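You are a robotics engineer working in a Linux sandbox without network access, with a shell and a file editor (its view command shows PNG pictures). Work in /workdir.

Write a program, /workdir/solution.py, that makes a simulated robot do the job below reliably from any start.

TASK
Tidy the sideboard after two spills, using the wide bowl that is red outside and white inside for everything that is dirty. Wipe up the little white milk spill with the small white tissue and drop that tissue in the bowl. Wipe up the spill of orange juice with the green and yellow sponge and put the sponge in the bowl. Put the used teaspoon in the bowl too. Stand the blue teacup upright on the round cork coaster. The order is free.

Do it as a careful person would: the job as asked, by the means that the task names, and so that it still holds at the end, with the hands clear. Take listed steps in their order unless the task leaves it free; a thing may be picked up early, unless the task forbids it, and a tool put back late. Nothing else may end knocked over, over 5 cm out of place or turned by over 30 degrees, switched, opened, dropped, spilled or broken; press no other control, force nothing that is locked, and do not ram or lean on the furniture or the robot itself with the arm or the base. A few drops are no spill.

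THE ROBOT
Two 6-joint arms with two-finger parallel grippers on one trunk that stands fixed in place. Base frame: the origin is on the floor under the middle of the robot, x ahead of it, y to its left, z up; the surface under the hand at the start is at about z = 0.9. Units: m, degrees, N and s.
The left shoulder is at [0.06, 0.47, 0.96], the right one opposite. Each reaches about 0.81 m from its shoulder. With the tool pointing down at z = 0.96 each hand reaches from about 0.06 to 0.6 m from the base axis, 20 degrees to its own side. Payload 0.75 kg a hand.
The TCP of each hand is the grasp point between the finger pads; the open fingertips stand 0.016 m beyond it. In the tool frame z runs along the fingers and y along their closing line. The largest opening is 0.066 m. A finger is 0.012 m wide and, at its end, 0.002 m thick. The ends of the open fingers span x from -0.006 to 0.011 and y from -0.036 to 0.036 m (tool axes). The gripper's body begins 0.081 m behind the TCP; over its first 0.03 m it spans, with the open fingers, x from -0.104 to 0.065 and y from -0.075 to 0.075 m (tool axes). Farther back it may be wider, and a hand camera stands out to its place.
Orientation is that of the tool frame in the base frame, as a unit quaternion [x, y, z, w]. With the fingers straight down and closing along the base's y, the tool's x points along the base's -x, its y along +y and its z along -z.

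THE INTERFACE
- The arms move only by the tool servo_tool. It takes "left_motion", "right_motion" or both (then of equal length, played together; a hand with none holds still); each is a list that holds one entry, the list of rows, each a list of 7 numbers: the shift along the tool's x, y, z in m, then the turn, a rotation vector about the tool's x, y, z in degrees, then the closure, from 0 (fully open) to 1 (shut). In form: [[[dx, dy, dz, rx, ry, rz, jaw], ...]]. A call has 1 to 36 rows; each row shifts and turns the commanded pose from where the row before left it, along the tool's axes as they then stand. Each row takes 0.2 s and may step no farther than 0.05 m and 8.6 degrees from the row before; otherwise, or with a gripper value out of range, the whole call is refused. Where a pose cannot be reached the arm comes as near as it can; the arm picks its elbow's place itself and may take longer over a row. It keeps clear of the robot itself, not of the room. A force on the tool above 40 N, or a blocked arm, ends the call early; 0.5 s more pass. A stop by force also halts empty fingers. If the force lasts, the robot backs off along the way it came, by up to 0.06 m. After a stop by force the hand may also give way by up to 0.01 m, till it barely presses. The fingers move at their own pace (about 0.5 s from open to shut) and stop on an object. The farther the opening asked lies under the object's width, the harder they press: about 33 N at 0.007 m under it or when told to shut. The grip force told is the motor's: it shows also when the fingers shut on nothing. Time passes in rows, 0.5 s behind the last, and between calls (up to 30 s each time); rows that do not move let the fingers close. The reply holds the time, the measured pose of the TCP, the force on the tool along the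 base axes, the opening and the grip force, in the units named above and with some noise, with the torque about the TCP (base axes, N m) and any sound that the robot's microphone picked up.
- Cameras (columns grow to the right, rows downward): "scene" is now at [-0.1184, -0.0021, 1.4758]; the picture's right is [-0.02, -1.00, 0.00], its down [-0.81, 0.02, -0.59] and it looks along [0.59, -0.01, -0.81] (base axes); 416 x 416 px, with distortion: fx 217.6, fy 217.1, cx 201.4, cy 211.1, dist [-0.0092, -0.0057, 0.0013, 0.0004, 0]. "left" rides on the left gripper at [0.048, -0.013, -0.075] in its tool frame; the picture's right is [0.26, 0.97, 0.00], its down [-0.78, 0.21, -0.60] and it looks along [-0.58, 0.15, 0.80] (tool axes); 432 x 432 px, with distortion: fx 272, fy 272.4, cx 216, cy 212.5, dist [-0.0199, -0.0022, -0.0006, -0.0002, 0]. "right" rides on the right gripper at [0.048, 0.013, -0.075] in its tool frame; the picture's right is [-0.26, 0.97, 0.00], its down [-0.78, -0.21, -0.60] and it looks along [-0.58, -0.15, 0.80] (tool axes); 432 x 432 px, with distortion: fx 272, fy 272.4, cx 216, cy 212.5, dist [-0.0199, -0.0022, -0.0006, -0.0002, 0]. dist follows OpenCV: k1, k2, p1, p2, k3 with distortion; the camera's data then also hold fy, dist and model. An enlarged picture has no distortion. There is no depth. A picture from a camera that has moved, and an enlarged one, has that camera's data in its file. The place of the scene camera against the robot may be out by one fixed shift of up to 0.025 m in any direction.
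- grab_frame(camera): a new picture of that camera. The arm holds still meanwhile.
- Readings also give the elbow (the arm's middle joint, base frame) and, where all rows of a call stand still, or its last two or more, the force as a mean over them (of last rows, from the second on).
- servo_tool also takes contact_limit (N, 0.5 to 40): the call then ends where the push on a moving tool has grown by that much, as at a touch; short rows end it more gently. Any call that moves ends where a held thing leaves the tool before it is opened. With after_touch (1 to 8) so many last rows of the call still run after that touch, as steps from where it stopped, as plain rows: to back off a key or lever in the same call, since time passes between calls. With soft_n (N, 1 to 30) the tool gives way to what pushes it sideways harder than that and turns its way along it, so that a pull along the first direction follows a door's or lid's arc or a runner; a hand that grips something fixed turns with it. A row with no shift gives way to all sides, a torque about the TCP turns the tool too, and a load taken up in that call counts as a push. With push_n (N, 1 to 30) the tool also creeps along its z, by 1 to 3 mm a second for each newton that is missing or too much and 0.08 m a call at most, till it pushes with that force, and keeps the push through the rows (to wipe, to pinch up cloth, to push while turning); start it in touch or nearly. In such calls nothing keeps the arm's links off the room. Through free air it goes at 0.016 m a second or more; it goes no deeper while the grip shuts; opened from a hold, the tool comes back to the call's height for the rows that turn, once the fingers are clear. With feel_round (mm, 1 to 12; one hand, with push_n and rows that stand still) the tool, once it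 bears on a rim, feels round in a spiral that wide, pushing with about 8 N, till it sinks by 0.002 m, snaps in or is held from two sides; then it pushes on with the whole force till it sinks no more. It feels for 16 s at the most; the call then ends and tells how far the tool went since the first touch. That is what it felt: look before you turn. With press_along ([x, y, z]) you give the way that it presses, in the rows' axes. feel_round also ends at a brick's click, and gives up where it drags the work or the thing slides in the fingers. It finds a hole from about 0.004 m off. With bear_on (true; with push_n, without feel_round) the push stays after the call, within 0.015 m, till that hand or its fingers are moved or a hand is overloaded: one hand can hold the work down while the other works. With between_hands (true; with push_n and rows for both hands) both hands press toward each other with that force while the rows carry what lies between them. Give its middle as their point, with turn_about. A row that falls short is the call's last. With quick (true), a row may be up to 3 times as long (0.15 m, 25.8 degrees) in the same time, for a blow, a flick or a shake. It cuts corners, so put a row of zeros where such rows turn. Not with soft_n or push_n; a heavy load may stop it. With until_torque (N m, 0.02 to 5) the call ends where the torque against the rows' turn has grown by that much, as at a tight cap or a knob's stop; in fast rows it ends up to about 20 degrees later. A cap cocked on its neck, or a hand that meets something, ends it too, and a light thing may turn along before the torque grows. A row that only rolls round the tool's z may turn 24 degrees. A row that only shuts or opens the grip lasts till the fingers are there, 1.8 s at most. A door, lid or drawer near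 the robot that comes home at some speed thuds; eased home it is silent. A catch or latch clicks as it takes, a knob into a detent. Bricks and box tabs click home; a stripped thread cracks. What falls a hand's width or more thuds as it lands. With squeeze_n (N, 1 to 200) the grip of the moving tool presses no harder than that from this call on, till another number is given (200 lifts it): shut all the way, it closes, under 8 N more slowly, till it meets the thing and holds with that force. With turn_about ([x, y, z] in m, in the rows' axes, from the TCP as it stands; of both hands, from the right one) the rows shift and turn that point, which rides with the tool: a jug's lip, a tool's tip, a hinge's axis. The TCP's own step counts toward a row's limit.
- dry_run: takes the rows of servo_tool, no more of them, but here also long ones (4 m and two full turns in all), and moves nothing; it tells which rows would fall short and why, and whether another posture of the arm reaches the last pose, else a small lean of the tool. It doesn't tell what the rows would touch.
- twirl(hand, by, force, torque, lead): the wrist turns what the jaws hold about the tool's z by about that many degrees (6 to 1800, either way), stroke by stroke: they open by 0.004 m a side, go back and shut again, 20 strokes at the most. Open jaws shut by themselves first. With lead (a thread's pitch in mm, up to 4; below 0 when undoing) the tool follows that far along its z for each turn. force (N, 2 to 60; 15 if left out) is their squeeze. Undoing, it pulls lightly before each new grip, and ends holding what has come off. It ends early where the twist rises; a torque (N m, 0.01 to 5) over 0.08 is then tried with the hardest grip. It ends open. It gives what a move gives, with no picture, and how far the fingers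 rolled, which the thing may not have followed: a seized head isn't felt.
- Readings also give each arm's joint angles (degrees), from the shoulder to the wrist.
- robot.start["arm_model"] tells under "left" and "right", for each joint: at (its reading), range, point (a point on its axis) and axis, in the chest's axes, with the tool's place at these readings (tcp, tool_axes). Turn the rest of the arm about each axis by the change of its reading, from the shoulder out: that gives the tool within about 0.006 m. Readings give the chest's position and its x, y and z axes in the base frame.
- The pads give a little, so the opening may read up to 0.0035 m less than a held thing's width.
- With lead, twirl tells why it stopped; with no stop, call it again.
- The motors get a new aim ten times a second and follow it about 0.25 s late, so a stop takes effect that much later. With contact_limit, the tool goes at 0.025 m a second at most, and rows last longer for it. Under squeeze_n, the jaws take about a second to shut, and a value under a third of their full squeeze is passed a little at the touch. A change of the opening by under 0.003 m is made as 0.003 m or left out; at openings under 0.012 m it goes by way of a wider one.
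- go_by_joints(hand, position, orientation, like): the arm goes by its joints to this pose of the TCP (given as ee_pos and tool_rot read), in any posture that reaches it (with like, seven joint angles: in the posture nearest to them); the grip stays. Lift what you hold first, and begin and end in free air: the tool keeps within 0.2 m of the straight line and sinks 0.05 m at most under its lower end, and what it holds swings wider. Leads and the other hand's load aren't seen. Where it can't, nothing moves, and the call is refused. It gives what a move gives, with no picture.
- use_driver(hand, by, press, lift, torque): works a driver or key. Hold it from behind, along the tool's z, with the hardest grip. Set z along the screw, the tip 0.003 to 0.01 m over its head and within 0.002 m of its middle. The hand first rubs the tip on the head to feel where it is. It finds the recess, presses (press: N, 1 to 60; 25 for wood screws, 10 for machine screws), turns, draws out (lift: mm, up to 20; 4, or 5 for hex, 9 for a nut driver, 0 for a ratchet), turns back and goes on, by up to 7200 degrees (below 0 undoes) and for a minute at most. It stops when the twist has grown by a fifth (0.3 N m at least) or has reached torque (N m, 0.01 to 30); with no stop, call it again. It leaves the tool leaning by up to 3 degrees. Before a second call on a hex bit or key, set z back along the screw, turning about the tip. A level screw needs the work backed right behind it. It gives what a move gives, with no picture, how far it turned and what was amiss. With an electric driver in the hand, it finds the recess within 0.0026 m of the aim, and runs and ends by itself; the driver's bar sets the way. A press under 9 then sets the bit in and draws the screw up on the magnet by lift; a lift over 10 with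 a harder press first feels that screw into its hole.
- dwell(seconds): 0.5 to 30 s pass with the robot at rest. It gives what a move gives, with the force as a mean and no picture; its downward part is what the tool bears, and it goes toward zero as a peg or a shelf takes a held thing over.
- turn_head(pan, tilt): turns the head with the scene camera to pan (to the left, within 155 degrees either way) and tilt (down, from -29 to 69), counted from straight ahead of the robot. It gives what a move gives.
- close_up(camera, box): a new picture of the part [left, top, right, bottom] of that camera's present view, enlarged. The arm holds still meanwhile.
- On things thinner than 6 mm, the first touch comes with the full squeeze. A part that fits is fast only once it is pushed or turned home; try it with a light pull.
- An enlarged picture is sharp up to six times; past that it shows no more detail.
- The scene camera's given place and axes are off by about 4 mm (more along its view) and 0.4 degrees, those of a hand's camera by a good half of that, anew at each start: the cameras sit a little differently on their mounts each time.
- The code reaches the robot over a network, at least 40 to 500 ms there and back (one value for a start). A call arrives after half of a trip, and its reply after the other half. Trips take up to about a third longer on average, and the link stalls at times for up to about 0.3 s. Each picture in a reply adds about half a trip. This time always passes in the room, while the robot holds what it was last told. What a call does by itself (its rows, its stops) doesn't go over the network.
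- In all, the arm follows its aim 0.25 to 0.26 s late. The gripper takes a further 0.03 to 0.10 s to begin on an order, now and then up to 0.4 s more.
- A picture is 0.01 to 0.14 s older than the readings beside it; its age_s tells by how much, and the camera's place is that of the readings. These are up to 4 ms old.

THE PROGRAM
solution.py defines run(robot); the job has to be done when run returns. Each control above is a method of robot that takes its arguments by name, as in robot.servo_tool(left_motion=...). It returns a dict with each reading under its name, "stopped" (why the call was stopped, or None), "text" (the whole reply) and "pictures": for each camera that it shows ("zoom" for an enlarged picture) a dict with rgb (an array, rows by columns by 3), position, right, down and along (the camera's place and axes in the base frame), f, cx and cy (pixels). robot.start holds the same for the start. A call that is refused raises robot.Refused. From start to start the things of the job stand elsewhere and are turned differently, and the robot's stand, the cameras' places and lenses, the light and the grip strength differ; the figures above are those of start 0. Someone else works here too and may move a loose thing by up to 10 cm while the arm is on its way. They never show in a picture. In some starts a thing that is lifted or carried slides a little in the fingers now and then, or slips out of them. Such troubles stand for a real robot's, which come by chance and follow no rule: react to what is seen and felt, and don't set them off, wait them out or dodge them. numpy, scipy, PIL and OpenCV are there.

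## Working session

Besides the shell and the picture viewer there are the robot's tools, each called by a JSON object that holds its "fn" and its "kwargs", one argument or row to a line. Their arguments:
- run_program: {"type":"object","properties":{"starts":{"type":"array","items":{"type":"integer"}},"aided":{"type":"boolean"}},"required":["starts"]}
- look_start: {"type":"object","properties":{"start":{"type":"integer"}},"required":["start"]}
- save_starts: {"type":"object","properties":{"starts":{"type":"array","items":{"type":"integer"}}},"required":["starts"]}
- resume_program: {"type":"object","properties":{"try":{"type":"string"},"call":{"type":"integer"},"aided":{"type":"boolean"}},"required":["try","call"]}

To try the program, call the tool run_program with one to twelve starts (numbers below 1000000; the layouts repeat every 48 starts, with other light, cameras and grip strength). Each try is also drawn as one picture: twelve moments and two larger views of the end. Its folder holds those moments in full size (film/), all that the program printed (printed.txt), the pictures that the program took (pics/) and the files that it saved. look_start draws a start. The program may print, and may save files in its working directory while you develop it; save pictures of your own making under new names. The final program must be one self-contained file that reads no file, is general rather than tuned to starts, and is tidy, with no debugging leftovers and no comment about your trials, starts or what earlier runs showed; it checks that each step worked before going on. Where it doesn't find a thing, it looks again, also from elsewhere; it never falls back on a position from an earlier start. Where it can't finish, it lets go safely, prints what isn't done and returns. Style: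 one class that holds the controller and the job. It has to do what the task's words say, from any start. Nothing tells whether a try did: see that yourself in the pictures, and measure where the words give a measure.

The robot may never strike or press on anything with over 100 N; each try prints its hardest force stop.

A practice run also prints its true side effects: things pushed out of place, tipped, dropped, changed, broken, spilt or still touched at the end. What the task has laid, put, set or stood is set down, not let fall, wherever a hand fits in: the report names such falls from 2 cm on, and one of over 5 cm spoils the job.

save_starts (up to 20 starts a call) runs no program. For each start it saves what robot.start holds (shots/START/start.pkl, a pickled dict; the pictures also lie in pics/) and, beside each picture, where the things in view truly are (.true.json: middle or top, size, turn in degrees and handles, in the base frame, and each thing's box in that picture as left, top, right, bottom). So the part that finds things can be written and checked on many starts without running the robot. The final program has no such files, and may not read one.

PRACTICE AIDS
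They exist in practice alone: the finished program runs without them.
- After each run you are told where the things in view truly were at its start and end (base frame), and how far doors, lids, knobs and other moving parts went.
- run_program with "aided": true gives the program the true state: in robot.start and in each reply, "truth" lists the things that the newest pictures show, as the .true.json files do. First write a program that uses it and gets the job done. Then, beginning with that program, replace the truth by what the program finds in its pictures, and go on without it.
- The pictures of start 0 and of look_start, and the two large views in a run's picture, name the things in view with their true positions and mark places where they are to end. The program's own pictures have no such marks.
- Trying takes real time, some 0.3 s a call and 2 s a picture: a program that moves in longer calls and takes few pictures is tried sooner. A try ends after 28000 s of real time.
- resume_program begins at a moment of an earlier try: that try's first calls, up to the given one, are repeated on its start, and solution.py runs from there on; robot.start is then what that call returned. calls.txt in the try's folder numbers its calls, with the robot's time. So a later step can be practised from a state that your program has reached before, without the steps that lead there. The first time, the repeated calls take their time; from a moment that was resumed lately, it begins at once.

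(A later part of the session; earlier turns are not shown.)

```bash
cd /workdir && cat src/e_look.py src/d_things.py
```

```text
    # ------------------------------------------------------------------ looking

    def aim_head(self, pan):
        """Turns the head to that many degrees and maps the room from there."""
        self.call("turn_head", pan=float(pan), tilt=45)
        self.call("dwell", seconds=1)
        self.wide = self.view_of(self.call("grab_frame", camera="scene")["pictures"]["scene"], "scene")
        self.map_room(self.wide)

    def scene_view(self):
        """Three enlarged pictures of the head camera, joined to one strip across the sideboard."""
        step = self.wide.rgb.shape[1] // 3
        top = int(self.project(self.wide, [self.front + 0.25, 0, TABLE + 0.02])[0, 1] - step / 2)
        boxes = [[left, top, left + step + 2, top + step + 2] for left in (0, 2 * step, step)]
        tiles = [self.call("close_up", camera="scene", box=box)["pictures"]["zoom"] for box in boxes]
        height, width = tiles[-1]["rgb"].shape[:2]
        strip = dict(tiles[-1], cx=tiles[-1]["cx"] + width, rgb=np.zeros((height, 3 * width, 3), np.uint8))
        for tile in tiles:
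            scale = strip["f"] / tile["f"]
            warp = np.float32([[scale, 0, strip["cx"] - scale * tile["cx"]],
                               [0, scale, strip["cy"] - scale * tile["cy"]]])
            cv2.warpAffine(tile["rgb"], warp, (3 * width, height), strip["rgb"], borderMode=cv2.BORDER_TRANSPARENT)
        return self.view_of(strip, "scene")

    def hand_view(self, side):
        self.call("dwell", seconds=0.5)
        return self.view_of(self.call("grab_frame", camera=side)["pictures"][side], side)

    def survey(self):
        """Looks with the head camera and notes where the things with a known outline are."""
        self.scene = self.scene_view()
        self.note_shapes(self.scene)

    def overview(self):
        """Takes the empty hands out of the way and notes where everything is."""
        for side in SHOULDER:
            if not self.load[side]:
                self.rest(side)
        self.survey()
        self.note_flat(self.scene)

    def note_shapes(self, view, names=tuple(SHAPES)):
        """Notes which of these things a view shows, and keeps the outlines that help to calibrate."""
        for name in names:
            self.seen.discard(name)
            if any(load and load.name == name for load in self.load.values()):
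                continue
            sighting = self.sight(view, name)
            if not sighting and name == "sponge" and name in self.handled:
                sighting = self.sight(view, name, "yellow")
            moved = self.apart(sighting.spot, self.things.get(name, NOWHERE)) if sighting else None
            if not sighting or sighting.cover < 0.5 and FARTHEST_MOVE < moved < np.inf:
                continue
            self.seen.add(name)
            if name == "cup" and self.on_coaster(sighting.spot):
                eye = self.camera_pose(view)[0]
                sighting.spot[:2] += (eye[:2] - sighting.spot[:2]) * BULK["coaster"][1] / (eye[2] - SHAPES[name][1])
            poorer = sighting.cover < min(0.6, self.covers.get(name, 0) - 0.1)
            if poorer and moved < (0.03 if name == "coaster" else 0.01):
                continue
            self.things[name], self.covers[name] = sighting.spot, sighting.cover
            if name == "cup" and (moved > 0.015 or len(self.handles) != 1):
                self.note_handle(view)
            if view.camera == "scene" and name not in self.handled and (moved > 0.003 or name not in self.marks):
                sighting.mark = self.marks[name] = "%s %d" % (name, len(self.sightings))
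                self.sightings.append(sighting)

    def on_coaster(self, place, within=0.045):
        return self.apart(place, self.things.get("coaster", NOWHERE)) < within

    def note_handle(self, view):
        """Where the handle doesn't show, it is before or behind the cup."""
        handle = self.find_handle(view)
        behind = np.arctan2(*(self.things["cup"][:2] - self.camera_pose(view)[0][:2])[::-1])
        self.handles = [behind, behind + np.pi] if handle is None else [handle]

    def flat_things(self, view):
        """The tissue, the spills and the spoon, as far as the view shows them on the sideboard."""
        shown = self.open_table(view)
        bright = self.patches(view, "white", shown)
        whites = [patch for patch in bright if patch.crisp > 0.55]
        glare = [patch for patch in bright if patch.radius > 0.009 and view.camera != "scene"]
        tissue = next((p for p in whites if p.radius > 0.012 and p.area > 0.001 and p.mottle > 0.02), None)
        found = {"tissue": tissue}
        for name, patches in (("milk", whites), ("juice", self.patches(view, "orange", shown))):
            found[name] = next((p for p in patches if p is not tissue and p.radius > 0.009
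                                and p.mottle < 0.045 and p.whole > 0.5), None)
        for patch in filter(None, [*found.values(), *glare]):
            shown &= patch.distance > 0.004
        unsought = view.camera != "scene" or "spoon" in self.binned
        return dict(found, spoon=self.find_spoon(view, shown, SPOON_SURE if unsought else SPOON_LIKELY))

    def note_flat(self, view, names=("tissue", "spoon", "milk", "juice")):
        found = self.flat_things(view)
        for name in names:
            thing = found[name]
            self.seen.discard(name)
            if thing and name in BULK:
                self.things[name] = np.r_[thing.middle, thing.yaw if name == "spoon" else 0]
                self.seen.add(name)
            elif thing and (name not in self.spills or thing.area > self.spills[name].area):
                self.spills[name] = thing

    def in_place(self, name, view):
        """Whether a close view agrees that the thing is where it was noted, as far as it shows that place."""
        spot = self.things[name]
        if name == "spoon":
            near = np.array(list(product(np.arange(-6, 7), repeat=3))) * [0.002, 0.002, 1.3 * DEG]
            edges, shown = self.spoon_edges(view, spot + near)
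            return edges.max() > 0.31 or shown.mean() < 0.4
        points = self.outline(name, -0.011) if name in SHAPES else self.circle(spot, 0.025, TABLE)
        pixels = self.project(view, points).T[::-1]
        colours = view.masks["sponge" if name == "sponge" else "grey"]
        shown = ndimage.map_coordinates(~view.hidden & (view.rgb.max(2) > 0), pixels, order=0)
        return shown.sum() < 8 or ndimage.map_coordinates(colours, pixels, order=0)[shown].mean() > 0.7

    def compare(self, side):
        """Adds what a hand camera shows of the things just surveyed to the calibration."""
        view = self.hand_view(side)
        for name in sorted(self.seen & set(self.marks) - self.handled):
            sighting = self.sight(view, name)
            if sighting and self.apart(sighting.spot, self.things[name]) < 0.06:
                sighting.mark = self.marks[name]
                self.sightings.append(sighting)
        self.calibrate()
        self.note_shapes(self.scene)
        return view

    def look_at(self, side, place, heading, distance):
        """Goes to the easiest pose near that heading from which the hand camera sees the place, if any."""
        target = np.r_[place[:2], TABLE + 0.03]
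        angles = self.leaning_out(side, target, heading + np.arange(-30, 31, 15) * DEG, np.arange(0, 46, 9) * DEG)
        poses = np.concatenate([self.placing([0.048 - 0.5 * far, 0, 0.86 * far - 0.075], target, angles)
                                for far in (distance, distance - 0.04)])
        cost = (self.strain(side, poses, SPAN, margin=0.05) + 10 * np.abs(poses[:, 3] - heading)
                + 400 * np.maximum(TABLE + 0.16 - poses[:, 2], 0))
        if cost.min() < TOO_TIGHT:
            self.use(side, SPAN)
            self.travel(side, poses[cost.argmin()])
        return cost.min() < TOO_TIGHT

    def prepare(self):
        """Clears the view, finds the things and calibrates both arms."""
        for side in SHOULDER:
            self.jaw[side] = 0.0
            now = self.pose(side)
            inward = np.r_[SHOULDER[side][:2] + 0.22 * self.toward(self.bearing(side, now))[:2], 1.17, now[3:]]
            with suppress(RuntimeError):
                self.sweep(side, self.path(side, [now, inward, REST[side]], 12), 0.04)
        for pan in (0, 20, -20):
            self.aim_head(pan)
            bowl = self.sight(self.scene_view(), "bowl")
            if bowl:
                self.aim_head(np.arctan2(bowl.spot[1], 0.6) / DEG)
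                break
        self.overview()
        for side in SHOULDER:
            self.align(side)
        self.map_room(self.wide)
        self.spills.clear()

    def align(self, side):
        """Shows the hand camera the nearest known things from several sides."""
        names = sorted(self.marks, key=lambda name: self.apart(self.things[name], SHOULDER[side]))
        for name, swing, distance in zip(names[:2] * 2, (0, 25, -45, -25), (0.3, 0.38, 0.36, 0.3)):
            heading = self.bearing(side, self.things[name]) - swing * DEG * np.sign(SHOULDER[side][1])
            if self.look_at(side, self.things[name], heading, distance):
                self.survey()
                self.compare(side)

    def locate(self, *names):
        """Looks with the hand cameras for those things or spills that the head camera doesn't show."""
        places = [(self.back - 0.13, y) for y in (0.0, 0.15, -0.15, 0.3, -0.3)]
        places += [(self.front + 0.12, y) for y in (0.3, -0.3)]
        for name, place in product(names, [*places, None]):
            if name in (self.things if name in ("bowl", "coaster") else self.seen | set(self.spills)):
                continue
            if place is None:
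                raise RuntimeError("the %s was not found" % name)
            side = "left" if place[1] >= 0 else "right"
            if self.look_at(side, place, self.bearing(side, place), 0.34):
                (self.note_shapes if name in SHAPES else self.note_flat)(self.hand_view(side), [name])

    def use(self, side, opening):
        """Gets the other arm out of the way, and has these jaws open so wide with their next move."""
        self.rest("right" if side == "left" else "left")
        self.jaw[side] = 1 - opening / SPAN

    # ------------------------------------------------------------------ the sideboard and the other things

    def map_room(self, view):
        """Finds the sideboard's edges and charts the distance to all that stands tall on it."""
        xs, ys = (CHART_ORIGIN[k] + CELL * np.arange(CHART_SIZE[k]) for k in (0, 1))
        middle = np.abs(ys) < 0.35
        seen = self.chart(view, ~view.hidden, TABLE)[:, middle].sum(1)
        brown = self.chart(view, view.masks["brown"] & ~view.hidden, TABLE)[:, middle].sum(1)
        self.front = xs[np.argmin(np.cumsum(brown - 0.5 * seen))]
        self.back = self.front + TABLE_DEPTH
        cloth = ndimage.binary_opening(self.chart(view, view.masks["purple"], TABLE + 0.03) > 0.5, iterations=4)
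        tall = cloth & (xs > self.front + 0.1)[:, None] | (xs > self.back)[:, None]
        self.tall = CELL * (ndimage.distance_transform_edt(~tall) - ndimage.distance_transform_edt(tall))
        self.jugs = self.find_jugs(view)

    def find_jugs(self, view):
        """Steel jugs show as grey bands before the brown backboard, and end where they stand."""
        eye = self.camera_pose(view)[0][:2]
        angles = np.arange(-60, 60, 0.25) * DEG
        rays = np.c_[np.cos(angles), np.sin(angles)]
        board = eye + ((self.back - eye[0]) / rays[:, 0] * np.linspace(1.04, 1.2, 9)[:, None])[..., None] * rays
        steel = ~(view.masks["board"] | view.masks["purple"] | view.hidden) & (view.rgb.max(2) > 8)
        columns, rows = self.project(view, np.c_[board.reshape(-1, 2), np.full(board.size // 2, TABLE)]).T
        band = ndimage.map_coordinates(steel, [rows, columns], order=0).reshape(9, -1).mean(0) > 0.5
        shine = self.chart(view, view.rgb[..., 2], TABLE)
        jugs = []
        for (run,) in ndimage.find_objects(ndimage.label(ndimage.binary_closing(band, iterations=4))[0]):
            bearing = angles[run].mean()
            if np.ptp(angles[run]) > 3.5 * DEG:
                ranges = np.arange(self.front + 0.1 - eye[0], self.back - eye[0], 0.003) / np.cos(bearing)
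                fan = rays[np.abs(angles - bearing) < 2 * DEG]
                profile = np.log(self.sample(shine, eye + ranges[:, None, None] * fan).mean(1) + 8)
                foot = ranges[ndimage.gaussian_filter1d(profile, 3, order=1).argmax()]
                jugs.append(eye + (foot + JUG_RADIUS) * self.toward(bearing)[:2])
        return jugs

    def open_table(self, view):
        """The chart of where the view shows the sideboard's top, or something flat on it."""
        covered = view.hidden | view.masks["blue"] | view.masks["purple"]
        for name in SHAPES:
            covered = covered | self.silhouette(view, name, 0.008 if name in ("bowl", "cup") else 0.005)
        inside = ndimage.binary_erosion(ndimage.binary_fill_holes(view.rgb.max(2) > 0), iterations=3)
        shown = self.chart(view, ~covered & inside, TABLE) > 0.99
        shown[:int((self.front + 0.03 - CHART_ORIGIN[0]) / CELL)] = False
        shown &= (self.tall > 0.01) & (np.abs(CHART_ORIGIN[1] + CELL * np.arange(CHART_SIZE[1])) < 0.7)
        eye = self.camera_pose(view)[0][:2]
        for jug in self.jugs:
            ends = (np.array([jug, jug + 2 * (jug - eye)]) - CHART_ORIGIN)[:, ::-1] / CELL
            shown &= cv2.line(np.ones(CHART_SIZE, np.uint8), *ends.astype(int), 0, int(0.19 / CELL)) > 0
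        return shown

    def patches(self, view, colour, shown):
        """Flat patches of a colour, the largest first, with how crisp their edges are."""
        mask = ndimage.binary_opening((self.chart(view, view.masks[colour], TABLE) > 0.5) & shown, iterations=2)
        rgb = self.chart(view, view.rgb, TABLE)
        light = rgb.mean(2)
        labels = ndimage.label(mask)[0]
        found = []
        for label in np.flatnonzero(np.bincount(labels.ravel()) * CELL ** 2 > 2e-4)[1:]:
            blob = np.uint8(labels == label)
            depth = cv2.distanceTransform(blob, cv2.DIST_L2, 5) * CELL
            around = cv2.distanceTransform(1 - blob, cv2.DIST_L2, 5) * CELL
            rim = (around > 0.002) & (around < 0.006)
            if (rim & shown).any():
                found.append(SimpleNamespace(
                    points=self.places(blob), distance=around, area=blob.sum() * CELL ** 2, radius=depth.max(),
                    middle=self.places(depth > 0.7 * depth.max()).mean(0), whole=shown[rim].mean(),
                    colour=np.median(rgb[blob > 0], 0),
                    glare=ndimage.binary_dilation(mask & (around > 0.01), iterations=4),
                    crisp=1 - np.median(light[rim & shown]) / np.median(light[blob > 0]),
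                    mottle=light[depth > 0.45 * depth.max()].std() / light[blob > 0].mean()))
        return sorted(found, key=lambda patch: -patch.area)

    def find_spoon(self, view, shown, match):
        """The spoon is a glinting oval with a thin, long handle that slopes down from its neck."""
        rgb = cv2.GaussianBlur(self.chart(view, view.rgb, TABLE + 0.008), (0, 0), 0.7)
        shown = ndimage.binary_erosion(shown, iterations=2)
        rgb = rgb[tuple(ndimage.distance_transform_edt(~shown, return_distances=False, return_indices=True))]
        ground, beside = (np.float32(cv2.medianBlur(np.uint8(np.clip(rgb, 0, 255)), size)) for size in (31, 15))
        glint = np.maximum(rgb - ground, 0)[..., 2] + 0.7 * np.maximum(ground - rgb, 0)[..., 0]
        glint = np.minimum(glint / (0.35 * ground.mean(2) + 12), 1) * shown
        ovals = cv2.GaussianBlur(glint, (0, 0), 6) - 1.3 * cv2.GaussianBlur(glint, (0, 0), 20)
        streaks = np.minimum(2 * np.abs(np.log((rgb + 10) / (beside + 10))).max(2), 1) * shown
        streaks = cv2.GaussianBlur(streaks, (0, 0), 1)
        peaks = (ovals == cv2.dilate(ovals, np.ones((15, 15)))) & (ovals > 0.05)
        heads = self.places(peaks)[np.argsort(-ovals[peaks])][:12]
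        heads = (heads[:, None] + np.array(list(product(np.arange(-3, 4) * 0.003, repeat=2)))).reshape(-1, 2)
        angles = np.arange(0, 2 * np.pi, 2 * DEG)
        along = self.toward(angles)[:, :2]
        eye = self.camera_pose(view)[0]
        slant = ((heads - eye[:2]) / (eye[2] - TABLE))[:, None, None] * np.linspace(0.004, -0.006, 20)[:, None]
        line = heads[:, None, None] + along[:, None] * np.linspace(0.03, 0.11, 20)[:, None] + slant
        aside = (along[:, ::-1] * [-0.012, 0.012])[:, None]
        flanks = np.maximum(self.sample(streaks, line + aside), self.sample(streaks, line - aside))
        ridge = np.minimum(self.sample(streaks, line) - flanks, 0.5).mean(2)
        scores = np.sqrt(np.maximum(ridge, 0) * np.maximum(self.sample(ovals, heads), 0)[:, None])
        if scores.max(initial=0) < match:
            return None
        head, angle = np.unravel_index(scores.argmax(), scores.shape)
        return SimpleNamespace(middle=heads[head] + 0.048 * along[angle], yaw=angles[angle] - np.pi)

    def clinging(self, first, second):
        """How many pixels of fine detail near the fingertips keep their place in two views of a moving hand.

        Straight edges that slide along themselves don't count: they also match when they are shifted.
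        """
        before, after = (cv2.GaussianBlur(light, (0, 0), 1.2) - cv2.GaussianBlur(light, (0, 0), 2.5)
                         for light in (np.log(view.rgb.mean(2) + 15) for view in (first, second)))
        pose = self.pose(second.camera)
        tips = self.project(second, pose[:3] + self.frame(pose).apply([[0, y, FINGERTIP] for y in (-0.03, 0.03)]))
        near = cv2.line(np.zeros(after.shape, np.uint8), *tips.astype(int), 1, 170) > 0
        near &= ndimage.binary_erosion(~second.hidden & (second.rgb.max(2) > 0), iterations=5)

        def agreement(shift):
            shifted = np.roll(before, shift, (0, 1))
            return np.sign(shifted * after)[near & (np.minimum(abs(shifted), abs(after)) > 0.015)].sum()

        shifts = np.round(self.circle([0, 0], 12, 0)[:, :2]).astype(int)
        return agreement((0, 0)) - max(0, *map(agreement, shifts))

    def spoon_edges(self, view, spots):
        """For each spot of the spoon, how well edges in a close view follow its outline, and how much of it shows."""
        ways, angles = np.linspace(*SPOON_HANDLE[[0, -1], 0], 15), np.linspace(-150, 150, 20) * DEG
        widths, heights = (np.interp(ways, SPOON_HANDLE[:, 0], SPOON_HANDLE[:, k]) for k in (1, 2))
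        cos, sin = np.cos(angles), np.sin(angles)
        outline = np.r_[ways + 1j * widths, ways - 1j * widths, 0.0475 + 0.0225 * cos + 0.0143j * sin]
        outward = np.r_[np.repeat([1j, -1j], 15), np.exp(1j * np.arctan2(0.0225 * sin, 0.0143 * cos))]
        heights = np.tile(TABLE + np.r_[heights, heights, np.full(20, 0.01)], len(spots))
        light = cv2.GaussianBlur(np.log(view.rgb + 15), (0, 0), 0.8)
        slopes = cv2.Sobel(light, -1, 1, 0) + 1j * cv2.Sobel(light, -1, 0, 1)
        clear = ndimage.binary_erosion(view.rgb.max(2) > 0, iterations=3) & ~view.hidden
        grain = clear * (slopes ** 2).sum(2) / ((np.abs(slopes) ** 2).sum(2) + 0.06)

        def pixels(offset):
            points = (spots[:, :1] + 1j * spots[:, 1:2] + np.exp(1j * spots[:, 2:]) * (outline + offset)).ravel()
            return self.project(view, np.c_[points.real, points.imag, heights]).T[::-1].reshape(2, len(spots), -1)

        on, beside, ahead = pixels(0), pixels(0.007 * outward), pixels(0.001j * outward)
        across = -np.exp(-2j * np.arctan2(*(ahead - on)))
        edge, clutter = ((ndimage.map_coordinates(grain, at, order=1) * across).real for at in (on, beside))
        shown = ndimage.map_coordinates(clear, on, order=0)
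        edge = (edge - np.maximum(clutter, 0)) * shown
        handle, head = (edge[:, part].sum(1) / (shown[:, part].sum(1) + 1) for part in (np.s_[:30], np.s_[30:]))
        return np.minimum(handle, head), np.minimum(shown[:, :30].mean(1), shown[:, 30:].mean(1))

    def find_handle(self, view):
        """The direction of the cup's handle, if blue shows beside its body; else None."""
        centre = self.things["cup"][:2]
        blue = view.masks["blue"] & ~self.silhouette(view, "cup", 0.008)
        offsets = self.places(self.chart(view, blue, TABLE + 0.047) > 0.5) - centre
        offsets = offsets[np.linalg.norm(offsets, axis=1) < 0.085]
        return np.arctan2(*offsets.mean(0)[::-1]) if len(offsets) > 8 else None
```

```bash
cd /workdir && cat src/c_vision.py; cat exp/dev.py; cat tools/brief.sh; ls tools runs | head -100
```

```text
    # ------------------------------------------------------------------ pictures

    def view_of(self, picture, camera):
        """A picture without distortion and colour cast, with its camera and what the arms hide."""
        lens = np.array([[picture["f"], 0, picture["cx"]],
                         [0, picture.get("fy", picture["f"]), picture["cy"]], [0, 0, 1]])
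        rgb = picture["rgb"]
        if "dist" in picture:
            rgb = cv2.undistort(rgb, lens, np.array(picture["dist"], float))
        rgb = rgb.astype(np.float32)
        smooth = cv2.GaussianBlur(rgb, (0, 0), 1.5)
        high, low = smooth.max(2), smooth.min(2)
        whites = smooth[(high > 150) & (high < 250) & (low > 0.62 * high)]
        if len(whites) > self.whites.get(camera, (2000,))[0]:
            self.whites[camera] = len(whites), np.median(whites / whites.mean(1, keepdims=True), 0)
        view = SimpleNamespace(
            camera=camera, lens=lens, rgb=rgb * np.float32(WHITE / self.whites.get(camera, (0, WHITE))[1]),
            place=np.array(picture["position"], float),
            axes=np.array([picture["right"], picture["down"], picture["along"]], float).T)
        view.pivot, view.basis = view.place, np.eye(6)
        if camera != "scene":
            view.pivot, turn = self.reading(camera)
            view.basis = self.error_basis(camera, view.pivot, turn)
        view.hidden = self.hidden_by_arms(view)
        view.masks = self.colour_masks(view)
        return view

    def hidden_by_arms(self, view):
        """The pixels that the robot's own arms and hands cover."""
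        hidden = np.zeros(view.rgb.shape[:2], np.uint8)
        place, axes = self.camera_pose(view)
        for side in SHOULDER:
            centres, radii = self.balls(side, self.pose(side), self.state[side + "_opening"])
            margin = 0.003 if side == view.camera else 0.015
            for centre, radius in zip(centres[0], radii + margin):
                if (centre - place) @ axes[:, 2] > 1.2 * radius:
                    sight = (centre - place) / np.linalg.norm(centre - place)
                    across = np.cross(sight, axes[:, 1])
                    across /= np.linalg.norm(across)
                    ring = self.circle([0, 0], 1.1 * radius, 0)[:, :2] @ [across, np.cross(sight, across)]
                    ring = centre + ring
                    if ((ring - place) @ axes[:, 2]).min() > 0.003:
                        cv2.fillConvexPoly(hidden, self.project(view, ring).astype(np.int32), 1)
        return hidden > 0

    @staticmethod
    def colour_masks(view):
        smooth = cv2.GaussianBlur(view.rgb, (0, 0), 0.8)
        red, green, blue = cv2.split(smooth)
        high, low = smooth.max(2), smooth.min(2)
        masks = {"white": (low > 0.65 * high) & (high > 125),
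                 "pale": (low > 0.65 * high) & (high > 90),
                 "grey": (low > 0.65 * high) & (high > 50),
                 "green": (green > 1.25 * red + 3) & (green > 1.15 * blue),
                 "yellow": (red > 80) & (green > 0.8 * red) & (green < 1.1 * red) & (blue < 0.6 * green),
                 "orange": (red > 105) & (red > 1.15 * green) & (blue < 0.75 * red) & (blue > 0.25 * red),
                 "blue": (blue > 1.5 * red + 12) & (green > 1.3 * red) & (blue > 1.25 * green),
                 "near blue": cv2.dilate(np.uint8((blue > 1.12 * red + 4) & (blue > 45)), np.ones((9, 9))) > 0,
                 "purple": (blue > 1.6 * green + 4) & (red > 0.95 * green),
                 "brown": red > 1.35 * blue + 2,
                 "board": red > 3 * blue}
        return dict(masks, sponge=masks["green"] | masks["yellow"])

    def camera_pose(self, view, error=None):
        """Where the camera truly was: its given pose, turned about the pivot and shifted."""
        if error is None:
            error = view.basis @ self.errors[view.camera]
        turn = Rotation.from_rotvec(error[:3]).as_matrix()
        return view.pivot + turn @ (view.place - view.pivot) + error[3:], turn @ view.axes

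    def project(self, view, points):
        place, axes = self.camera_pose(view)
        pixels = (np.atleast_2d(points) - place) @ axes @ view.lens.T
        return pixels[:, :2] / np.maximum(pixels[:, 2:], 1e-3)

    def ground(self, view, pixels, height, error=None):
        """Where the rays through these pixels meet the level at that height."""
        place, axes = self.camera_pose(view, error)
        rays = np.c_[pixels, np.ones(len(pixels))] @ np.linalg.inv(view.lens).T @ axes.T
        return place[:2] + rays[:, :2] * (height - place[2]) / np.minimum(rays[:, 2:], -1e-3)

    def chart(self, view, image, height):
        """The image as seen from straight above, rows along x and columns along y."""
        place, axes = self.camera_pose(view)
        cells = np.array([[0, CELL, CHART_ORIGIN[0] - place[0]],
                          [CELL, 0, CHART_ORIGIN[1] - place[1]], [0, 0, height - place[2]]])
        warp = view.lens @ axes.T @ cells
        chart = cv2.warpPerspective(image.astype(np.float32), warp, CHART_SIZE[::-1],
                                    flags=cv2.INTER_LINEAR | cv2.WARP_INVERSE_MAP)
        rows, columns = np.ogrid[:CHART_SIZE[0], :CHART_SIZE[1]]
        chart[warp[2, 0] * columns + warp[2, 1] * rows + warp[2, 2] < 0.02] = 0
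        return chart

    @staticmethod
    def sample(chart, points):
        cells = (np.asarray(points)[..., :2] - CHART_ORIGIN) / CELL
        return ndimage.map_coordinates(chart, np.moveaxis(cells, -1, 0), order=1, mode="nearest")

    @staticmethod
    def places(mask):
        return CHART_ORIGIN + CELL * np.argwhere(mask)

    @staticmethod
    def circle(centre, radius, height):
        angles = np.linspace(0, 2 * np.pi, 24, endpoint=False)
        return np.c_[centre[0] + radius * np.cos(angles), centre[1] + radius * np.sin(angles),
                     np.full(24, height)]

    def outline(self, name, grow):
        """Points round the top of a known thing, grown by that much."""
        _, top, length, width, corner = SHAPES[name]
        x, y, yaw = self.things[name]
        ring = self.circle([0, 0], corner + grow, 0)[:, :2]
        ring += np.sign(ring) * [length - corner, width - corner]
        return ring @ [self.toward(yaw), self.toward(yaw + np.pi / 2)] + [x, y, top]

    def silhouette(self, view, name, grow):
        """The pixels that a known thing, grown by that much, covers."""
        covered = np.zeros(view.rgb.shape[:2], np.uint8)
        if name in self.things:
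            ring, foot = self.outline(name, grow), {"bowl": 0.45, "cup": 0.75}.get(name, 1)
            points = np.r_[ring, (ring - ring.mean(0)) * foot + [*self.things[name][:2], TABLE]]
            place, axes = self.camera_pose(view)
            points = points[(points - place) @ axes[:, 2] > 0.02]
            if len(points):
                cv2.fillConvexPoly(covered, cv2.convexHull(self.project(view, points).astype(np.int32)), 1)
        return covered > 0

    # ------------------------------------------------------------------ things with a known outline

    @staticmethod
    def outlines(view, mask):
        """For each blob: its edge to a fraction of a pixel, points just inside, and its contour."""
        mask = cv2.morphologyEx(mask.astype(np.uint8), cv2.MORPH_OPEN, np.ones((3, 3), np.uint8))
        for contour in cv2.findContours(mask, cv2.RETR_EXTERNAL, cv2.CHAIN_APPROX_NONE)[0]:
            if cv2.contourArea(contour) < 150:
                continue
            edge = ndimage.gaussian_filter1d(contour[:, 0].astype(float), 2.5, axis=0, mode="wrap")
            along = np.roll(edge, -1, 0) - np.roll(edge, 1, 0)
            out = np.c_[-along[:, 1], along[:, 0]] / (np.linalg.norm(along, axis=1)[:, None] + 1e-9)
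            across = edge[:, None] + out[:, None] * np.arange(-4, 4.1, 0.5)[:, None]
            colours = cv2.remap(view.rgb, across.astype(np.float32), None, cv2.INTER_LINEAR,
                                borderMode=cv2.BORDER_REPLICATE)
            outer = colours[:, -2:].mean(1)
            contrast = colours[:, :2].mean(1) - outer
            inside = np.einsum("nkc,nc->nk", colours - outer[:, None], contrast)
            inside = np.clip(inside / ((contrast ** 2).sum(1)[:, None] + 1e-6), 0, 1)
            edge = edge + out * (0.5 * inside.sum(1) - 4.25)[:, None]
            columns, rows = contour[:, 0].T
            seen = ((np.minimum(rows, columns) > 4) & (rows < mask.shape[0] - 5)
                    & (columns < mask.shape[1] - 5) & (np.linalg.norm(contrast, axis=1) > 15))
            seen &= ~(view.hidden[rows, columns] & (np.ptp(outer, axis=1) < 0.25 * outer.max(1)))
            chosen = np.flatnonzero(seen)[::1 + seen.sum() // 120]
            if len(chosen) > 15:
                yield edge[chosen], (edge - 2 * out)[chosen], contour

    @staticmethod
    def beyond(name, spots, points):
        """How far each point lies outside the thing's outline, for each spot (x, y, yaw) of it."""
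        _, _, length, width, corner = SHAPES[name]
        spots = np.asarray(spots)[..., None, :]
        dx, dy = points[:, 0] - spots[..., 0], points[:, 1] - spots[..., 1]
        cos, sin = np.cos(spots[..., 2]), np.sin(spots[..., 2])
        u = np.abs(dx * cos + dy * sin) - (length - corner)
        v = np.abs(dy * cos - dx * sin) - (width - corner)
        return np.hypot(np.maximum(u, 0), np.maximum(v, 0)) + np.minimum(np.maximum(u, v), 0) - corner

    def fit_outline(self, name, edge, inner):
        """The spot where the outline fits most edge points, and which points those are."""
        _, _, length, width, _ = SHAPES[name]
        low, high = edge.min(0) - width / 2, edge.max(0) + width / 2
        yaws = np.arange(0, np.pi, 10 * DEG) if length > width else [0.0]
        spots = np.stack(np.meshgrid(np.arange(low[0], high[0], 0.006), np.arange(low[1], high[1], 0.006),
                                     yaws), -1).reshape(-1, 3)
        gaps = self.beyond(name, spots, edge)
        facing = self.beyond(name, spots, inner) < gaps
        best = (np.maximum(1 - (gaps / 0.009) ** 2, 0) * facing).sum(1).argmax()
        fits = facing[best] & (np.abs(gaps[best]) < 0.012)

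        def misfit(guess):
            return np.r_[self.beyond(name, guess[:3], edge[fits]) - guess[3], guess[3] * 0.5]

        guess = least_squares(misfit, np.r_[spots[best], 0], loss="cauchy", f_scale=0.002, max_nfev=20,
                              bounds=([-9, -9, -9, -0.005], [9, 9, 9, 0.005])).x
        return guess[:3], fits & (np.abs(self.beyond(name, guess[:3], edge) - guess[3]) < 0.004)

    def sight(self, view, name, colour=None):
        """The best match of the bowl, cup, coaster or sponge in a view, or None."""
        usual, height, length, _, _ = SHAPES[name]
        mask, best = view.masks[colour or usual], None
        if name == "coaster":
            mask = mask & ~self.silhouette(view, "bowl", -0.002)
        for pixels, inner, contour in self.outlines(view, mask):
            edge = self.ground(view, pixels, height)
            near = (edge[:, 0] > self.front - 0.08) & (edge[:, 0] < self.back + 0.04) & (np.abs(edge[:, 1]) < 0.9)
            if near.sum() < 15 or not length < np.ptp(edge[near], axis=0).max() < 0.5:
                continue
            pixels, edge = pixels[near], edge[near]
            spot, fits = self.fit_outline(name, edge, self.ground(view, inner[near], height))
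            around = np.arctan2(*(edge[fits] - spot[:2]).T) % (2 * np.pi)
            cover = len(set((around / (15 * DEG)).astype(int))) / 24
            if (best is None or cover > best.cover) and self.looks_like(view, name, spot, cover, contour, pixels[fits]):
                best = SimpleNamespace(name=name, view=view, spot=spot, pixels=pixels[fits], cover=cover)
        return best

    def looks_like(self, view, name, spot, cover, contour, pixels):
        """Whether enough of the outline shows, with the speckle of cork or the blue of the cup where they belong."""
        if name == "coaster":
            blob = cv2.drawContours(np.zeros(view.hidden.shape, np.uint8), [contour], 0, 1, -1)
            core = cv2.erode(blob, np.ones((7, 7), np.uint8)) > 0
            grey = view.rgb[..., 1]
            speckle = np.abs(cv2.GaussianBlur(grey, (0, 0), 0.7) - cv2.medianBlur(grey, 5))[core]
            return cover > 0.25 and core.sum() > 30 and (cover > 0.8 or speckle.mean() > 0.012 * grey[core].mean())
        if name == "cup":
            blue = self.places(self.chart(view, view.masks["blue"], SHAPES[name][1]) > 0.5)
            edged = ndimage.map_coordinates(view.masks["near blue"], pixels.T[::-1], order=0)
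            return cover > 0.55 and edged.mean() > 0.35 and (np.linalg.norm(blue - spot[:2], axis=1) < 0.08).sum() > 8
        return cover > (0.3 if name == "bowl" else 0.55)

    # ------------------------------------------------------------------ calibration

    def calibrate(self):
        """Fits the errors of the head camera and the arms so that all these outlines agree.

        Each sighting has a mark: those with the same mark show the same thing at the same spot.
        """
        sightings = self.sightings
        views = list({id(s.view): s.view for s in sightings}.values())
        marks = {s.mark: s.spot for s in sightings[::-1]}
        spread = {"scene": np.repeat([0.5 * DEG, 0.012], 3), "left": ARM_SPREAD, "right": ARM_SPREAD}
        start = dict(self.errors, **{str(id(v)): np.zeros(6) for v in views if v.camera != "scene"}, **marks)
        spread.update({key: VIEW_SPREAD for key in start if key.isdigit()})
        for key in product(self.errors, SHAPES):
            start[key], spread[key] = np.zeros(1), np.full(1, OUTLINE_SPREAD)
        ends = np.cumsum([len(v) for v in start.values()])
        slot = {key: np.arange(end - len(start[key]), end) for key, end in zip(start, ends)}
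        values = np.concatenate(list(start.values()))
        prior = np.concatenate([spread.get(key, np.full(3, np.inf)) for key in start]) ** -2.0
        for scale in (0.01, 0.005, 0.002, 0.001, 0.001, 0.001):
            matrix, gradient = np.diag(prior + 1.0), prior * values
            for s in sightings:
                chain = np.zeros((10, len(values)))
                chain[:6, slot[s.view.camera]] = s.view.basis
                if s.view.camera != "scene":
                    chain[:6, slot[str(id(s.view))]] = np.eye(6)
                chain[6:, np.r_[slot[s.mark], slot[s.view.camera, s.name]]] = np.eye(4)
                height = SHAPES[s.name][1]
                gaps = np.array([self.beyond(s.name, v[6:9], self.ground(s.view, s.pixels, height, v[:6])) - v[9]
                                 for v in chain @ values + np.r_[np.zeros((1, 10)), 1e-5 * np.eye(10)]])
                slopes = ((gaps[1:] - gaps[0]) / 1e-5).T @ chain
                weights = 10 * s.cover / len(s.pixels) / (scale ** 2 + gaps[0] ** 2)
                matrix += slopes.T @ (weights[:, None] * slopes)
                gradient += slopes.T @ (weights * gaps[0])
            values = values - np.linalg.solve(matrix, gradient)
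        self.errors = {camera: values[slot[camera]] for camera in self.errors}
        for s in sightings:
            s.spot = values[slot[s.mark]]


# ---- development tracing (not part of the final program)
import pickle, time, traceback, functools
np.set_printoptions(suppress=True, linewidth=200, precision=3)
LOG = open('log.txt', 'w'); DUMP = []; CALLS = open('moves.txt', 'w')
def say(*a): print(*a, file=LOG, flush=True)
def _fmt(x):
    if isinstance(x, np.ndarray):
        if x.shape == (6,): return '[%.3f %.3f %.3f h%.0f r%.0f l%.0f]' % (*x[:3], *np.degrees(x[3:]))
        return str(x) if x.size < 8 else 'arr%s' % (x.shape,)
    if isinstance(x, SimpleNamespace): return '{%s}' % ' '.join('%s=%s' % (k, _fmt(v)) for k, v in vars(x).items() if k not in ('distance', 'glare', 'rgb', 'masks', 'hidden', 'lens', 'axes', 'basis', 'pivot'))
    if isinstance(x, (tuple, list)): return '(%s)' % ', '.join(map(_fmt, x))
    if isinstance(x, float): return '%.3f' % x
    return '' if callable(x) else str(x)
def _trace(name):
    f = getattr(SideboardJob, name)
    @functools.wraps(f)
    def g(self, *a, **k):
        t = time.process_time()
        try: r = f(self, *a, **k)
        except Exception as e:
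            if not getattr(e, 'told', 0): say('%6.1f #%d !! %s: %r' % (self.state['time'], self.n, name, e)); e.told = 1
            raise
        side = a[0] if a and isinstance(a[0], str) and a[0] in SHOULDER else None
        tail = ' @%s g%.4f F%s' % (_fmt(self.pose(side)), self.state[side + '_opening'], np.round(self.state[side + '_wrist_force'])) if side and name in MOVES else ''
        if name in ('survey', 'overview'): tail = ' '.join('%s%s' % (n, self.things[n][:3 if n in ('spoon', 'sponge') else 2].round(3)) for n in sorted(self.seen) if n in self.things and (n in SHAPES) == (name == 'survey')) + (' H%s' % np.degrees(self.handles).round() if name == 'survey' else '') + ' ' + ' '.join('%s%s%.0f' % (n, s.middle, s.area * 1e4) for n, s in self.spills.items() if n not in self.wiped and name == 'overview')
        if name == 'compare': r0 = None; tail = 'scene %s arm %s n%d' % ((self.errors['scene'] * [57, 57, 57, 1e3, 1e3, 1e3]).round(1), np.degrees(self.errors[side][:6]).round(1), len(self.sightings))
        if name == 'touch': tail += ' level %.4f' % self.level[side]
        if name == 'in_place': tail = ' %s' % a[0]
        if name == 'map_room': tail = 'front %.3f jugs %s' % (self.front, self.jugs)
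        say('%6.1f #%d %s %s -> %s%s%s' % (self.state['time'], self.n, name, '' if name in ('map_room', 'in_place', 'clinging') else ' '.join(_fmt(x) for x in a), '' if r is None or name == 'compare' else _fmt(r), tail, ' cpu%.1f' % (time.process_time() - t) if time.process_time() - t > 3 else ''))
        return r
    setattr(SideboardJob, name, g)
MOVES = 'touch travel descend take let_go lift step_aside line'.split()
for _n in MOVES + 'survey overview compare map_room in_place clinging sponge_hooked reach_for into_bowl residue clear_spoon clear_milk clear_juice move_cup recover'.split(): _trace(_n)
_call = SideboardJob.call; SideboardJob.n = 0
def _c(self, control, **k):
    r = _call(self, control, **k); self.n += 1
    for s in SHOULDER:
        if s + '_motion' in k: print(self.n, '%.1f' % self.state['time'], s[0], 'rows', len(k[s + '_motion'][0]), _fmt(self.pose(s)), 'lead', (self.lead[s] * [1e3, 1e3, 1e3, 57, 57, 57]).round(0), 'F', np.round(self.state[s + '_wrist_force']), 'g%.4f' % self.state[s + '_opening'], file=CALLS, flush=True)
    if r.get('stopped'): say('   stop:', r['stopped'], '|', [l for l in r['text'].split('\n') if 'stopped' in l])
    odd = [l for l in r['text'].split('\n') if any(w in l for w in ('sound', 'heard', 'short', 'thud'))]
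    if odd: say('   text:', odd)
    return r
SideboardJob.call = _c
_view = SideboardJob.view_of
def _v(self, picture, camera):
    p = dict(picture); p['rgb'] = cv2.imencode('.png', p['rgb'])[1]
    DUMP.append(dict(n=self.n, pic=p, cam=camera, state={k: v for k, v in self.state.items() if k not in ('pictures', 'text', 'arm_model')}, errors=dict(self.errors), things=dict(self.things), wiped=set(self.wiped), binned=set(self.binned), handles=list(self.handles), room=(self.front, self.jugs), load={s: l and l.name for s, l in self.load.items()}, whites=dict(self.whites), level=dict(self.level)))
    return _view(self, picture, camera)
SideboardJob.view_of = _v
def run(robot):
    job = SideboardJob(robot); t = time.process_time()
    try: job.run()
    except BaseException: say(traceback.format_exc()); raise
    finally: pickle.dump(DUMP, open('views.pkl', 'wb')); say('done', [n for n in ('spoon', 'tissue', 'sponge', 'cup') if job.finished(n)], sorted(job.wiped), 'cpu %.0f' % (time.process_time() - t))
#!/bin/bash
for d in /workdir/runs/$1*; do echo "== $(basename $d) $(grep -E 'take .* (sponge|spoon|cup)' $d/log.txt | sed -E 's/.*take (l|r)[a-z]* ([a-z]+).* g0\.0*([0-9]+).*/\2:\3/' | tr '\n' ' ') $(tail -1 $d/log.txt | cut -c1-90)"; grep -E '!!|stop:|text:|residue.*(arr|\[\[)|in_place.*False' $d/log.txt | cut -c1-170; done
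runs:
002_start1
004_start0
005_start0
005_start3
005_start9
006_start9
007_start9
008_start9
009_start9
010_start9
011_start0
011_start21
011_start22
011_start25
011_start29
011_start32
011_start38
011_start4
011_start5
011_start6
012_start9
013_start9
014_start9
015_start9
016_start0
016_start2
016_start22
016_start25
016_start5
016_start6
017_start6
018_start6
019_start49
019_start51
019_start55
019_start56
019_start57
019_start58
019_start59
019_start60
019_start61
019_start62
019_start63
019_start9
020_start50
020_start53
020_start54
020_start70
021_start54
022_start54
023_start49
023_start54
023_start61
023_start73
023_start76
023_start84
024_start73
025_start118
025_start51
025_start54
025_start60
025_start67
025_start73
025_start80
025_start84
026_start118
026_start67
026_start70
026_start80
027_start80
028_start101
028_start102
028_start109
028_start117
028_start124
028_start127
028_start128
028_start133
028_start134
028_start96
029_start124
030_start124
031_start124
032_start124
033_start144
033_start146
033_start148
033_start152
033_start156
033_start160
033_start162
033_start166
033_start170
033_start174
033_start177
033_start179
034_start166
035_start166
035_start172
```

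```bash
cd /workdir && ls runs/046_start95 && grep -n -A45 'move_cup\|take .* cup' runs/046_start95/log.txt | sed -n 1,90p | cut -c1-220
```

```text
calls.txt
film
film.png
log.txt
moves.txt
pics
printed.txt
solution.py
views.pkl
184: 534.1 #314 take right cup 25 arr(2, 4) ->  @[0.309 -0.233 0.981 h50 r9 l-3] g0.0027 F[ -0.   0. -12.]
185- 538.6 #315 travel right [0.348 -0.100 0.990 h60 r8 l0] (coaster) ->  @[0.345 -0.103 0.980 h60 r7 l-1] g0.0024 F[-13. -17.  -8.]
186- 538.6 #318 survey  -> bowl[0.372 0.092] coaster[0.58  0.144] sponge[0.393 0.102 1.099] H[95.] 
187- 543.4 #320 line right [0.348 -0.100 0.972 h60 r8 l0] 0.010 ->  @[0.350 -0.096 0.968 h60 r8 l1] g0.0024 F[2. 3. 6.]
188- 551.6 #327 descend right [0.348 -0.100 0.950 h60 r8 l0] ->  @[0.349 -0.100 0.945 h60 r8 l0] g0.0024 F[ 1. -0. 10.]
189- 556.5 #329 lift right 0.090 ->  @[0.337 -0.113 1.014 h60 r9 l-2] g0.0394 F[-1. -1. -9.]
190- 556.5 #329 let_go right 0.040 ->  @[0.337 -0.113 1.014 h60 r9 l-2] g0.0394 F[-1. -1. -9.]
191: 556.5 #329 move_cup  ->  cpu7.8
192- 562.6 #330 travel right [0.170 -0.660 1.160 h-60 r0 l0] ->  @[0.169 -0.655 1.156 h-60 r0 l0] g0.0394 F[ -5.   7. -12.]
193- 562.6 #333 survey  -> bowl[0.372 0.092] coaster[0.58  0.144] cup[ 0.308 -0.085] sponge[0.393 0.102 1.098] H[114.] 
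194- 562.6 #333 overview  ->  
195- 573.6 #334 travel left [0.257 -0.061 1.060 h290 r8 l30] ->  @[0.256 -0.056 1.060 h-70 r9 l30] g0.0660 F[ -7.  21. -10.]
196- 573.6 #337 survey  ->  H[114.] 
197- 577.7 #339 compare left -> scene [ 0.2  0.2 -0.4  5.  -2.2  2.9] arm [ 0.2 -0.2  0.3 -0.6 -1.1 -2.6] n34
198- 580.5 #340 travel left [0.270 -0.094 1.000 h280 r8 l30] (cup) ->  @[0.271 -0.089 1.000 h-80 r9 l29] g0.0401 F[-6. 17. -2.]
199- 582.0 #342 in_place  -> True cup
200- 582.0 #342 reach_for cup  -> {side=left grip=(left, 1, 0.524) opening=0.040 pose=[0.270 -0.094 0.950 h280 r8 l30] relay=None costs=(4.697, 4.621)}
201- 585.7 #344 line left [0.270 -0.094 0.962 h280 r8 l30] 0.010 ->  @[0.270 -0.097 0.967 h-80 r8 l30] g0.0401 F[ 2. -4.  7.]
202- 589.2 #347 descend left [0.270 -0.094 0.950 h280 r8 l30] ->  @[0.270 -0.094 0.949 h-80 r8 l30] g0.0401 F[ 3. -7.  6.]
203- 595.5 #350 lift left 0.050 ->  @[0.269 -0.092 0.978 h-80 r8 l27] g0.0048 F[ -3.   5. -11.]
204: 595.5 #350 take left cup 25 arr(2, 4) ->  @[0.269 -0.092 0.978 h-80 r8 l27] g0.0048 F[ -3.   5. -11.]
205-   stop: stopped in row 17 (left hand): the held thing left the tool; the commanded pose is now the measured one | ['stopped in row 17 (left hand): the held thing left the tool; the commanded pose is now the measured
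206- 600.1 #351 !! travel: RuntimeError('the cup slipped out of the hand')
207- 600.1 #351 recover  -> 
208- 607.5 #352 travel left [0.170 0.660 1.160 h60 r0 l0] ->  @[0.166 0.660 1.152 h60 r-1 l-1] g0.0000 F[ -4.  -9. -13.]
209- 607.5 #355 survey  -> bowl[0.372 0.092] coaster[0.58  0.144] sponge[0.387 0.108 1.149] H[114.] 
210- 607.5 #355 overview  ->  
211- 616.7 #356 travel left [0.412 0.128 1.099 h-44 r0 l18] ->  @[0.407 0.130 1.101 h-44 r-0 l18] g0.0660 F[-14.  13. -12.]
212- 620.7 #359 travel left [0.415 0.235 1.126 h-33 r0 l9] ->  @[0.418 0.231 1.118 h-34 r-0 l9] g0.0660 F[ 17. -12.   8.]
213- 628.4 #362 travel left [0.170 0.660 1.160 h60 r0 l0] ->  @[0.167 0.659 1.153 h60 r-1 l-1] g0.0660 F[ -4.  -8. -14.]
214- 633.7 #363 travel right [0.391 -0.251 1.099 h33 r0 l18] ->  @[0.385 -0.250 1.095 h34 r-1 l17] g0.0656 F[-11.  -6.  -8.]
215- 641.2 #366 travel right [0.170 -0.660 1.160 h-60 r0 l0] ->  @[0.166 -0.655 1.156 h-60 r0 l0] g0.0656 F[ -5.   8. -13.]
216- 645.7 #367 travel left [0.398 0.351 1.126 h-19 r0 l9] ->  @[0.390 0.354 1.124 h-19 r-1 l9] g0.0660 F[-11.   5.  -9.]
217- 652.6 #370 travel left [0.170 0.660 1.160 h60 r0 l0] ->  @[0.168 0.659 1.153 h60 r-1 l-1] g0.0660 F[ -4.  -8. -13.]
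218- 656.5 #371 travel right [0.348 -0.369 1.068 h19 r0 l27] ->  @[0.346 -0.367 1.065 h19 r-1 l26] g0.0656 F[7. 2. 6.]
219- 662.6 #374 travel right [0.170 -0.660 1.160 h-60 r0 l0] ->  @[0.168 -0.655 1.156 h-60 r0 l1] g0.0656 F[ -4.   8. -14.]
220- 667.0 #375 travel left [0.239 0.363 1.147 h-31 r0 l0] ->  @[0.239 0.363 1.148 h-31 r-0 l0] g0.0660 F[ 4. -2.  0.]
221- 673.5 #378 travel left [0.170 0.660 1.160 h60 r0 l0] ->  @[0.167 0.659 1.153 h60 r-1 l-1] g0.0660 F[-4. -7. -9.]
222- 677.8 #379 travel right [0.239 -0.363 1.147 h31 r0 l0] ->  @[0.239 -0.360 1.142 h31 r-1 l-1] g0.0656 F[ 9.  5. 10.]
223- 679.3 #381 !! reach_for: RuntimeError('the cup was not found')
224- 679.3 #381 recover  -> 
225- 684.3 #382 travel right [0.170 -0.660 1.160 h-60 r0 l0] ->  @[0.168 -0.654 1.156 h-60 r0 l0] g0.0656 F[ -4.   8. -13.]
226- 684.3 #385 survey  -> bowl[0.372 0.092] coaster[0.579 0.144] sponge[0.387 0.108 1.15 ] H[114.] 
227- 684.3 #385 overview  ->  
228- 693.7 #386 travel left [0.412 0.128 1.099 h-44 r0 l18] ->  @[0.406 0.129 1.103 h-44 r-0 l19] g0.0660 F[-14.  13. -12.]
229- 697.6 #389 travel left [0.415 0.235 1.126 h-33 r0 l9] ->  @[0.418 0.230 1.119 h-34 r-0 l9] g0.0660 F[ 16. -12.   9.]
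230- 705.1 #392 travel left [0.170 0.660 1.160 h60 r0 l0] ->  @[0.167 0.659 1.153 h60 r-1 l-1] g0.0660 F[ -4.  -8. -13.]
231- 710.4 #393 travel right [0.391 -0.251 1.099 h33 r0 l18] ->  @[0.384 -0.249 1.091 h34 r-1 l17] g0.0656 F[-11.  -6.  -8.]
232- 718.0 #396 travel right [0.170 -0.660 1.160 h-60 r0 l0] ->  @[0.167 -0.654 1.156 h-60 r0 l1] g0.0656 F[ -3.   8. -12.]
233- 722.5 #397 travel left [0.398 0.351 1.126 h-19 r0 l9] ->  @[0.392 0.355 1.126 h-19 r-1 l9] g0.0660 F[-13.   3.  -9.]
234- 729.5 #400 travel left [0.170 0.660 1.160 h60 r0 l0] ->  @[0.168 0.658 1.154 h60 r-1 l-1] g0.0660 F[ -3.  -8. -13.]
235- 733.4 #401 travel right [0.348 -0.369 1.068 h19 r0 l27] ->  @[0.346 -0.367 1.065 h19 r-0 l26] g0.0656 F[8. 3. 7.]
236- 739.5 #404 travel right [0.170 -0.660 1.160 h-60 r0 l0] ->  @[0.170 -0.654 1.154 h-59 r0 l0] g0.0656 F[ -4.   9. -12.]
237- 743.8 #405 travel left [0.239 0.363 1.147 h-31 r0 l0] ->  @[0.238 0.363 1.148 h-30 r-1 l0] g0.0660 F[ 8. -5.  9.]
238- 750.4 #408 travel left [0.170 0.660 1.160 h60 r0 l0] ->  @[0.166 0.658 1.153 h60 r-1 l-1] g0.0660 F[ -4.  -8. -12.]
239- 754.7 #409 travel right [0.239 -0.363 1.147 h31 r0 l0] ->  @[0.238 -0.360 1.142 h31 r-1 l-1] g0.0656 F[10.  5. 10.]
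240- 756.2 #411 !! reach_for: RuntimeError('the cup was not found')
241- 756.2 #411 recover  -> 
242- 761.1 #412 travel right [0.170 -0.660 1.160 h-60 r0 l0] ->  @[0.167 -0.654 1.156 h-59 r0 l0] g0.0656 F[ -4.   8. -12.]
243- 761.1 #415 survey  -> bowl[0.372 0.092] coaster[0.58  0.144] sponge[0.386 0.108 1.15 ] H[114.] 
244- 761.1 #415 overview  ->  
245- 770.4 #416 travel left [0.412 0.128 1.099 h-44 r0 l18] ->  @[0.405 0.129 1.104 h-44 r0 l18] g0.0660 F[-13.  14. -11.]
246- 774.2 #419 travel left [0.415 0.235 1.126 h-33 r0 l9] ->  @[0.418 0.229 1.119 h-33 r-0 l9] g0.0660 F[ 17. -12.  10.]
247- 781.7 #422 travel left [0.170 0.660 1.160 h60 r0 l0] ->  @[0.166 0.658 1.153 h60 r-1 l-1] g0.0660 F[ -4.  -8. -12.]
248- 787.0 #423 travel right [0.391 -0.251 1.099 h33 r0 l18] ->  @[0.383 -0.251 1.094 h34 r-1 l17] g0.0656 F[-11.  -7.  -8.]
249- 794.5 #426 travel right [0.170 -0.660 1.160 h-60 r0 l0] ->  @[0.167 -0.655 1.156 h-59 r0 l0] g0.0656 F[ -4.   8. -12.]
```

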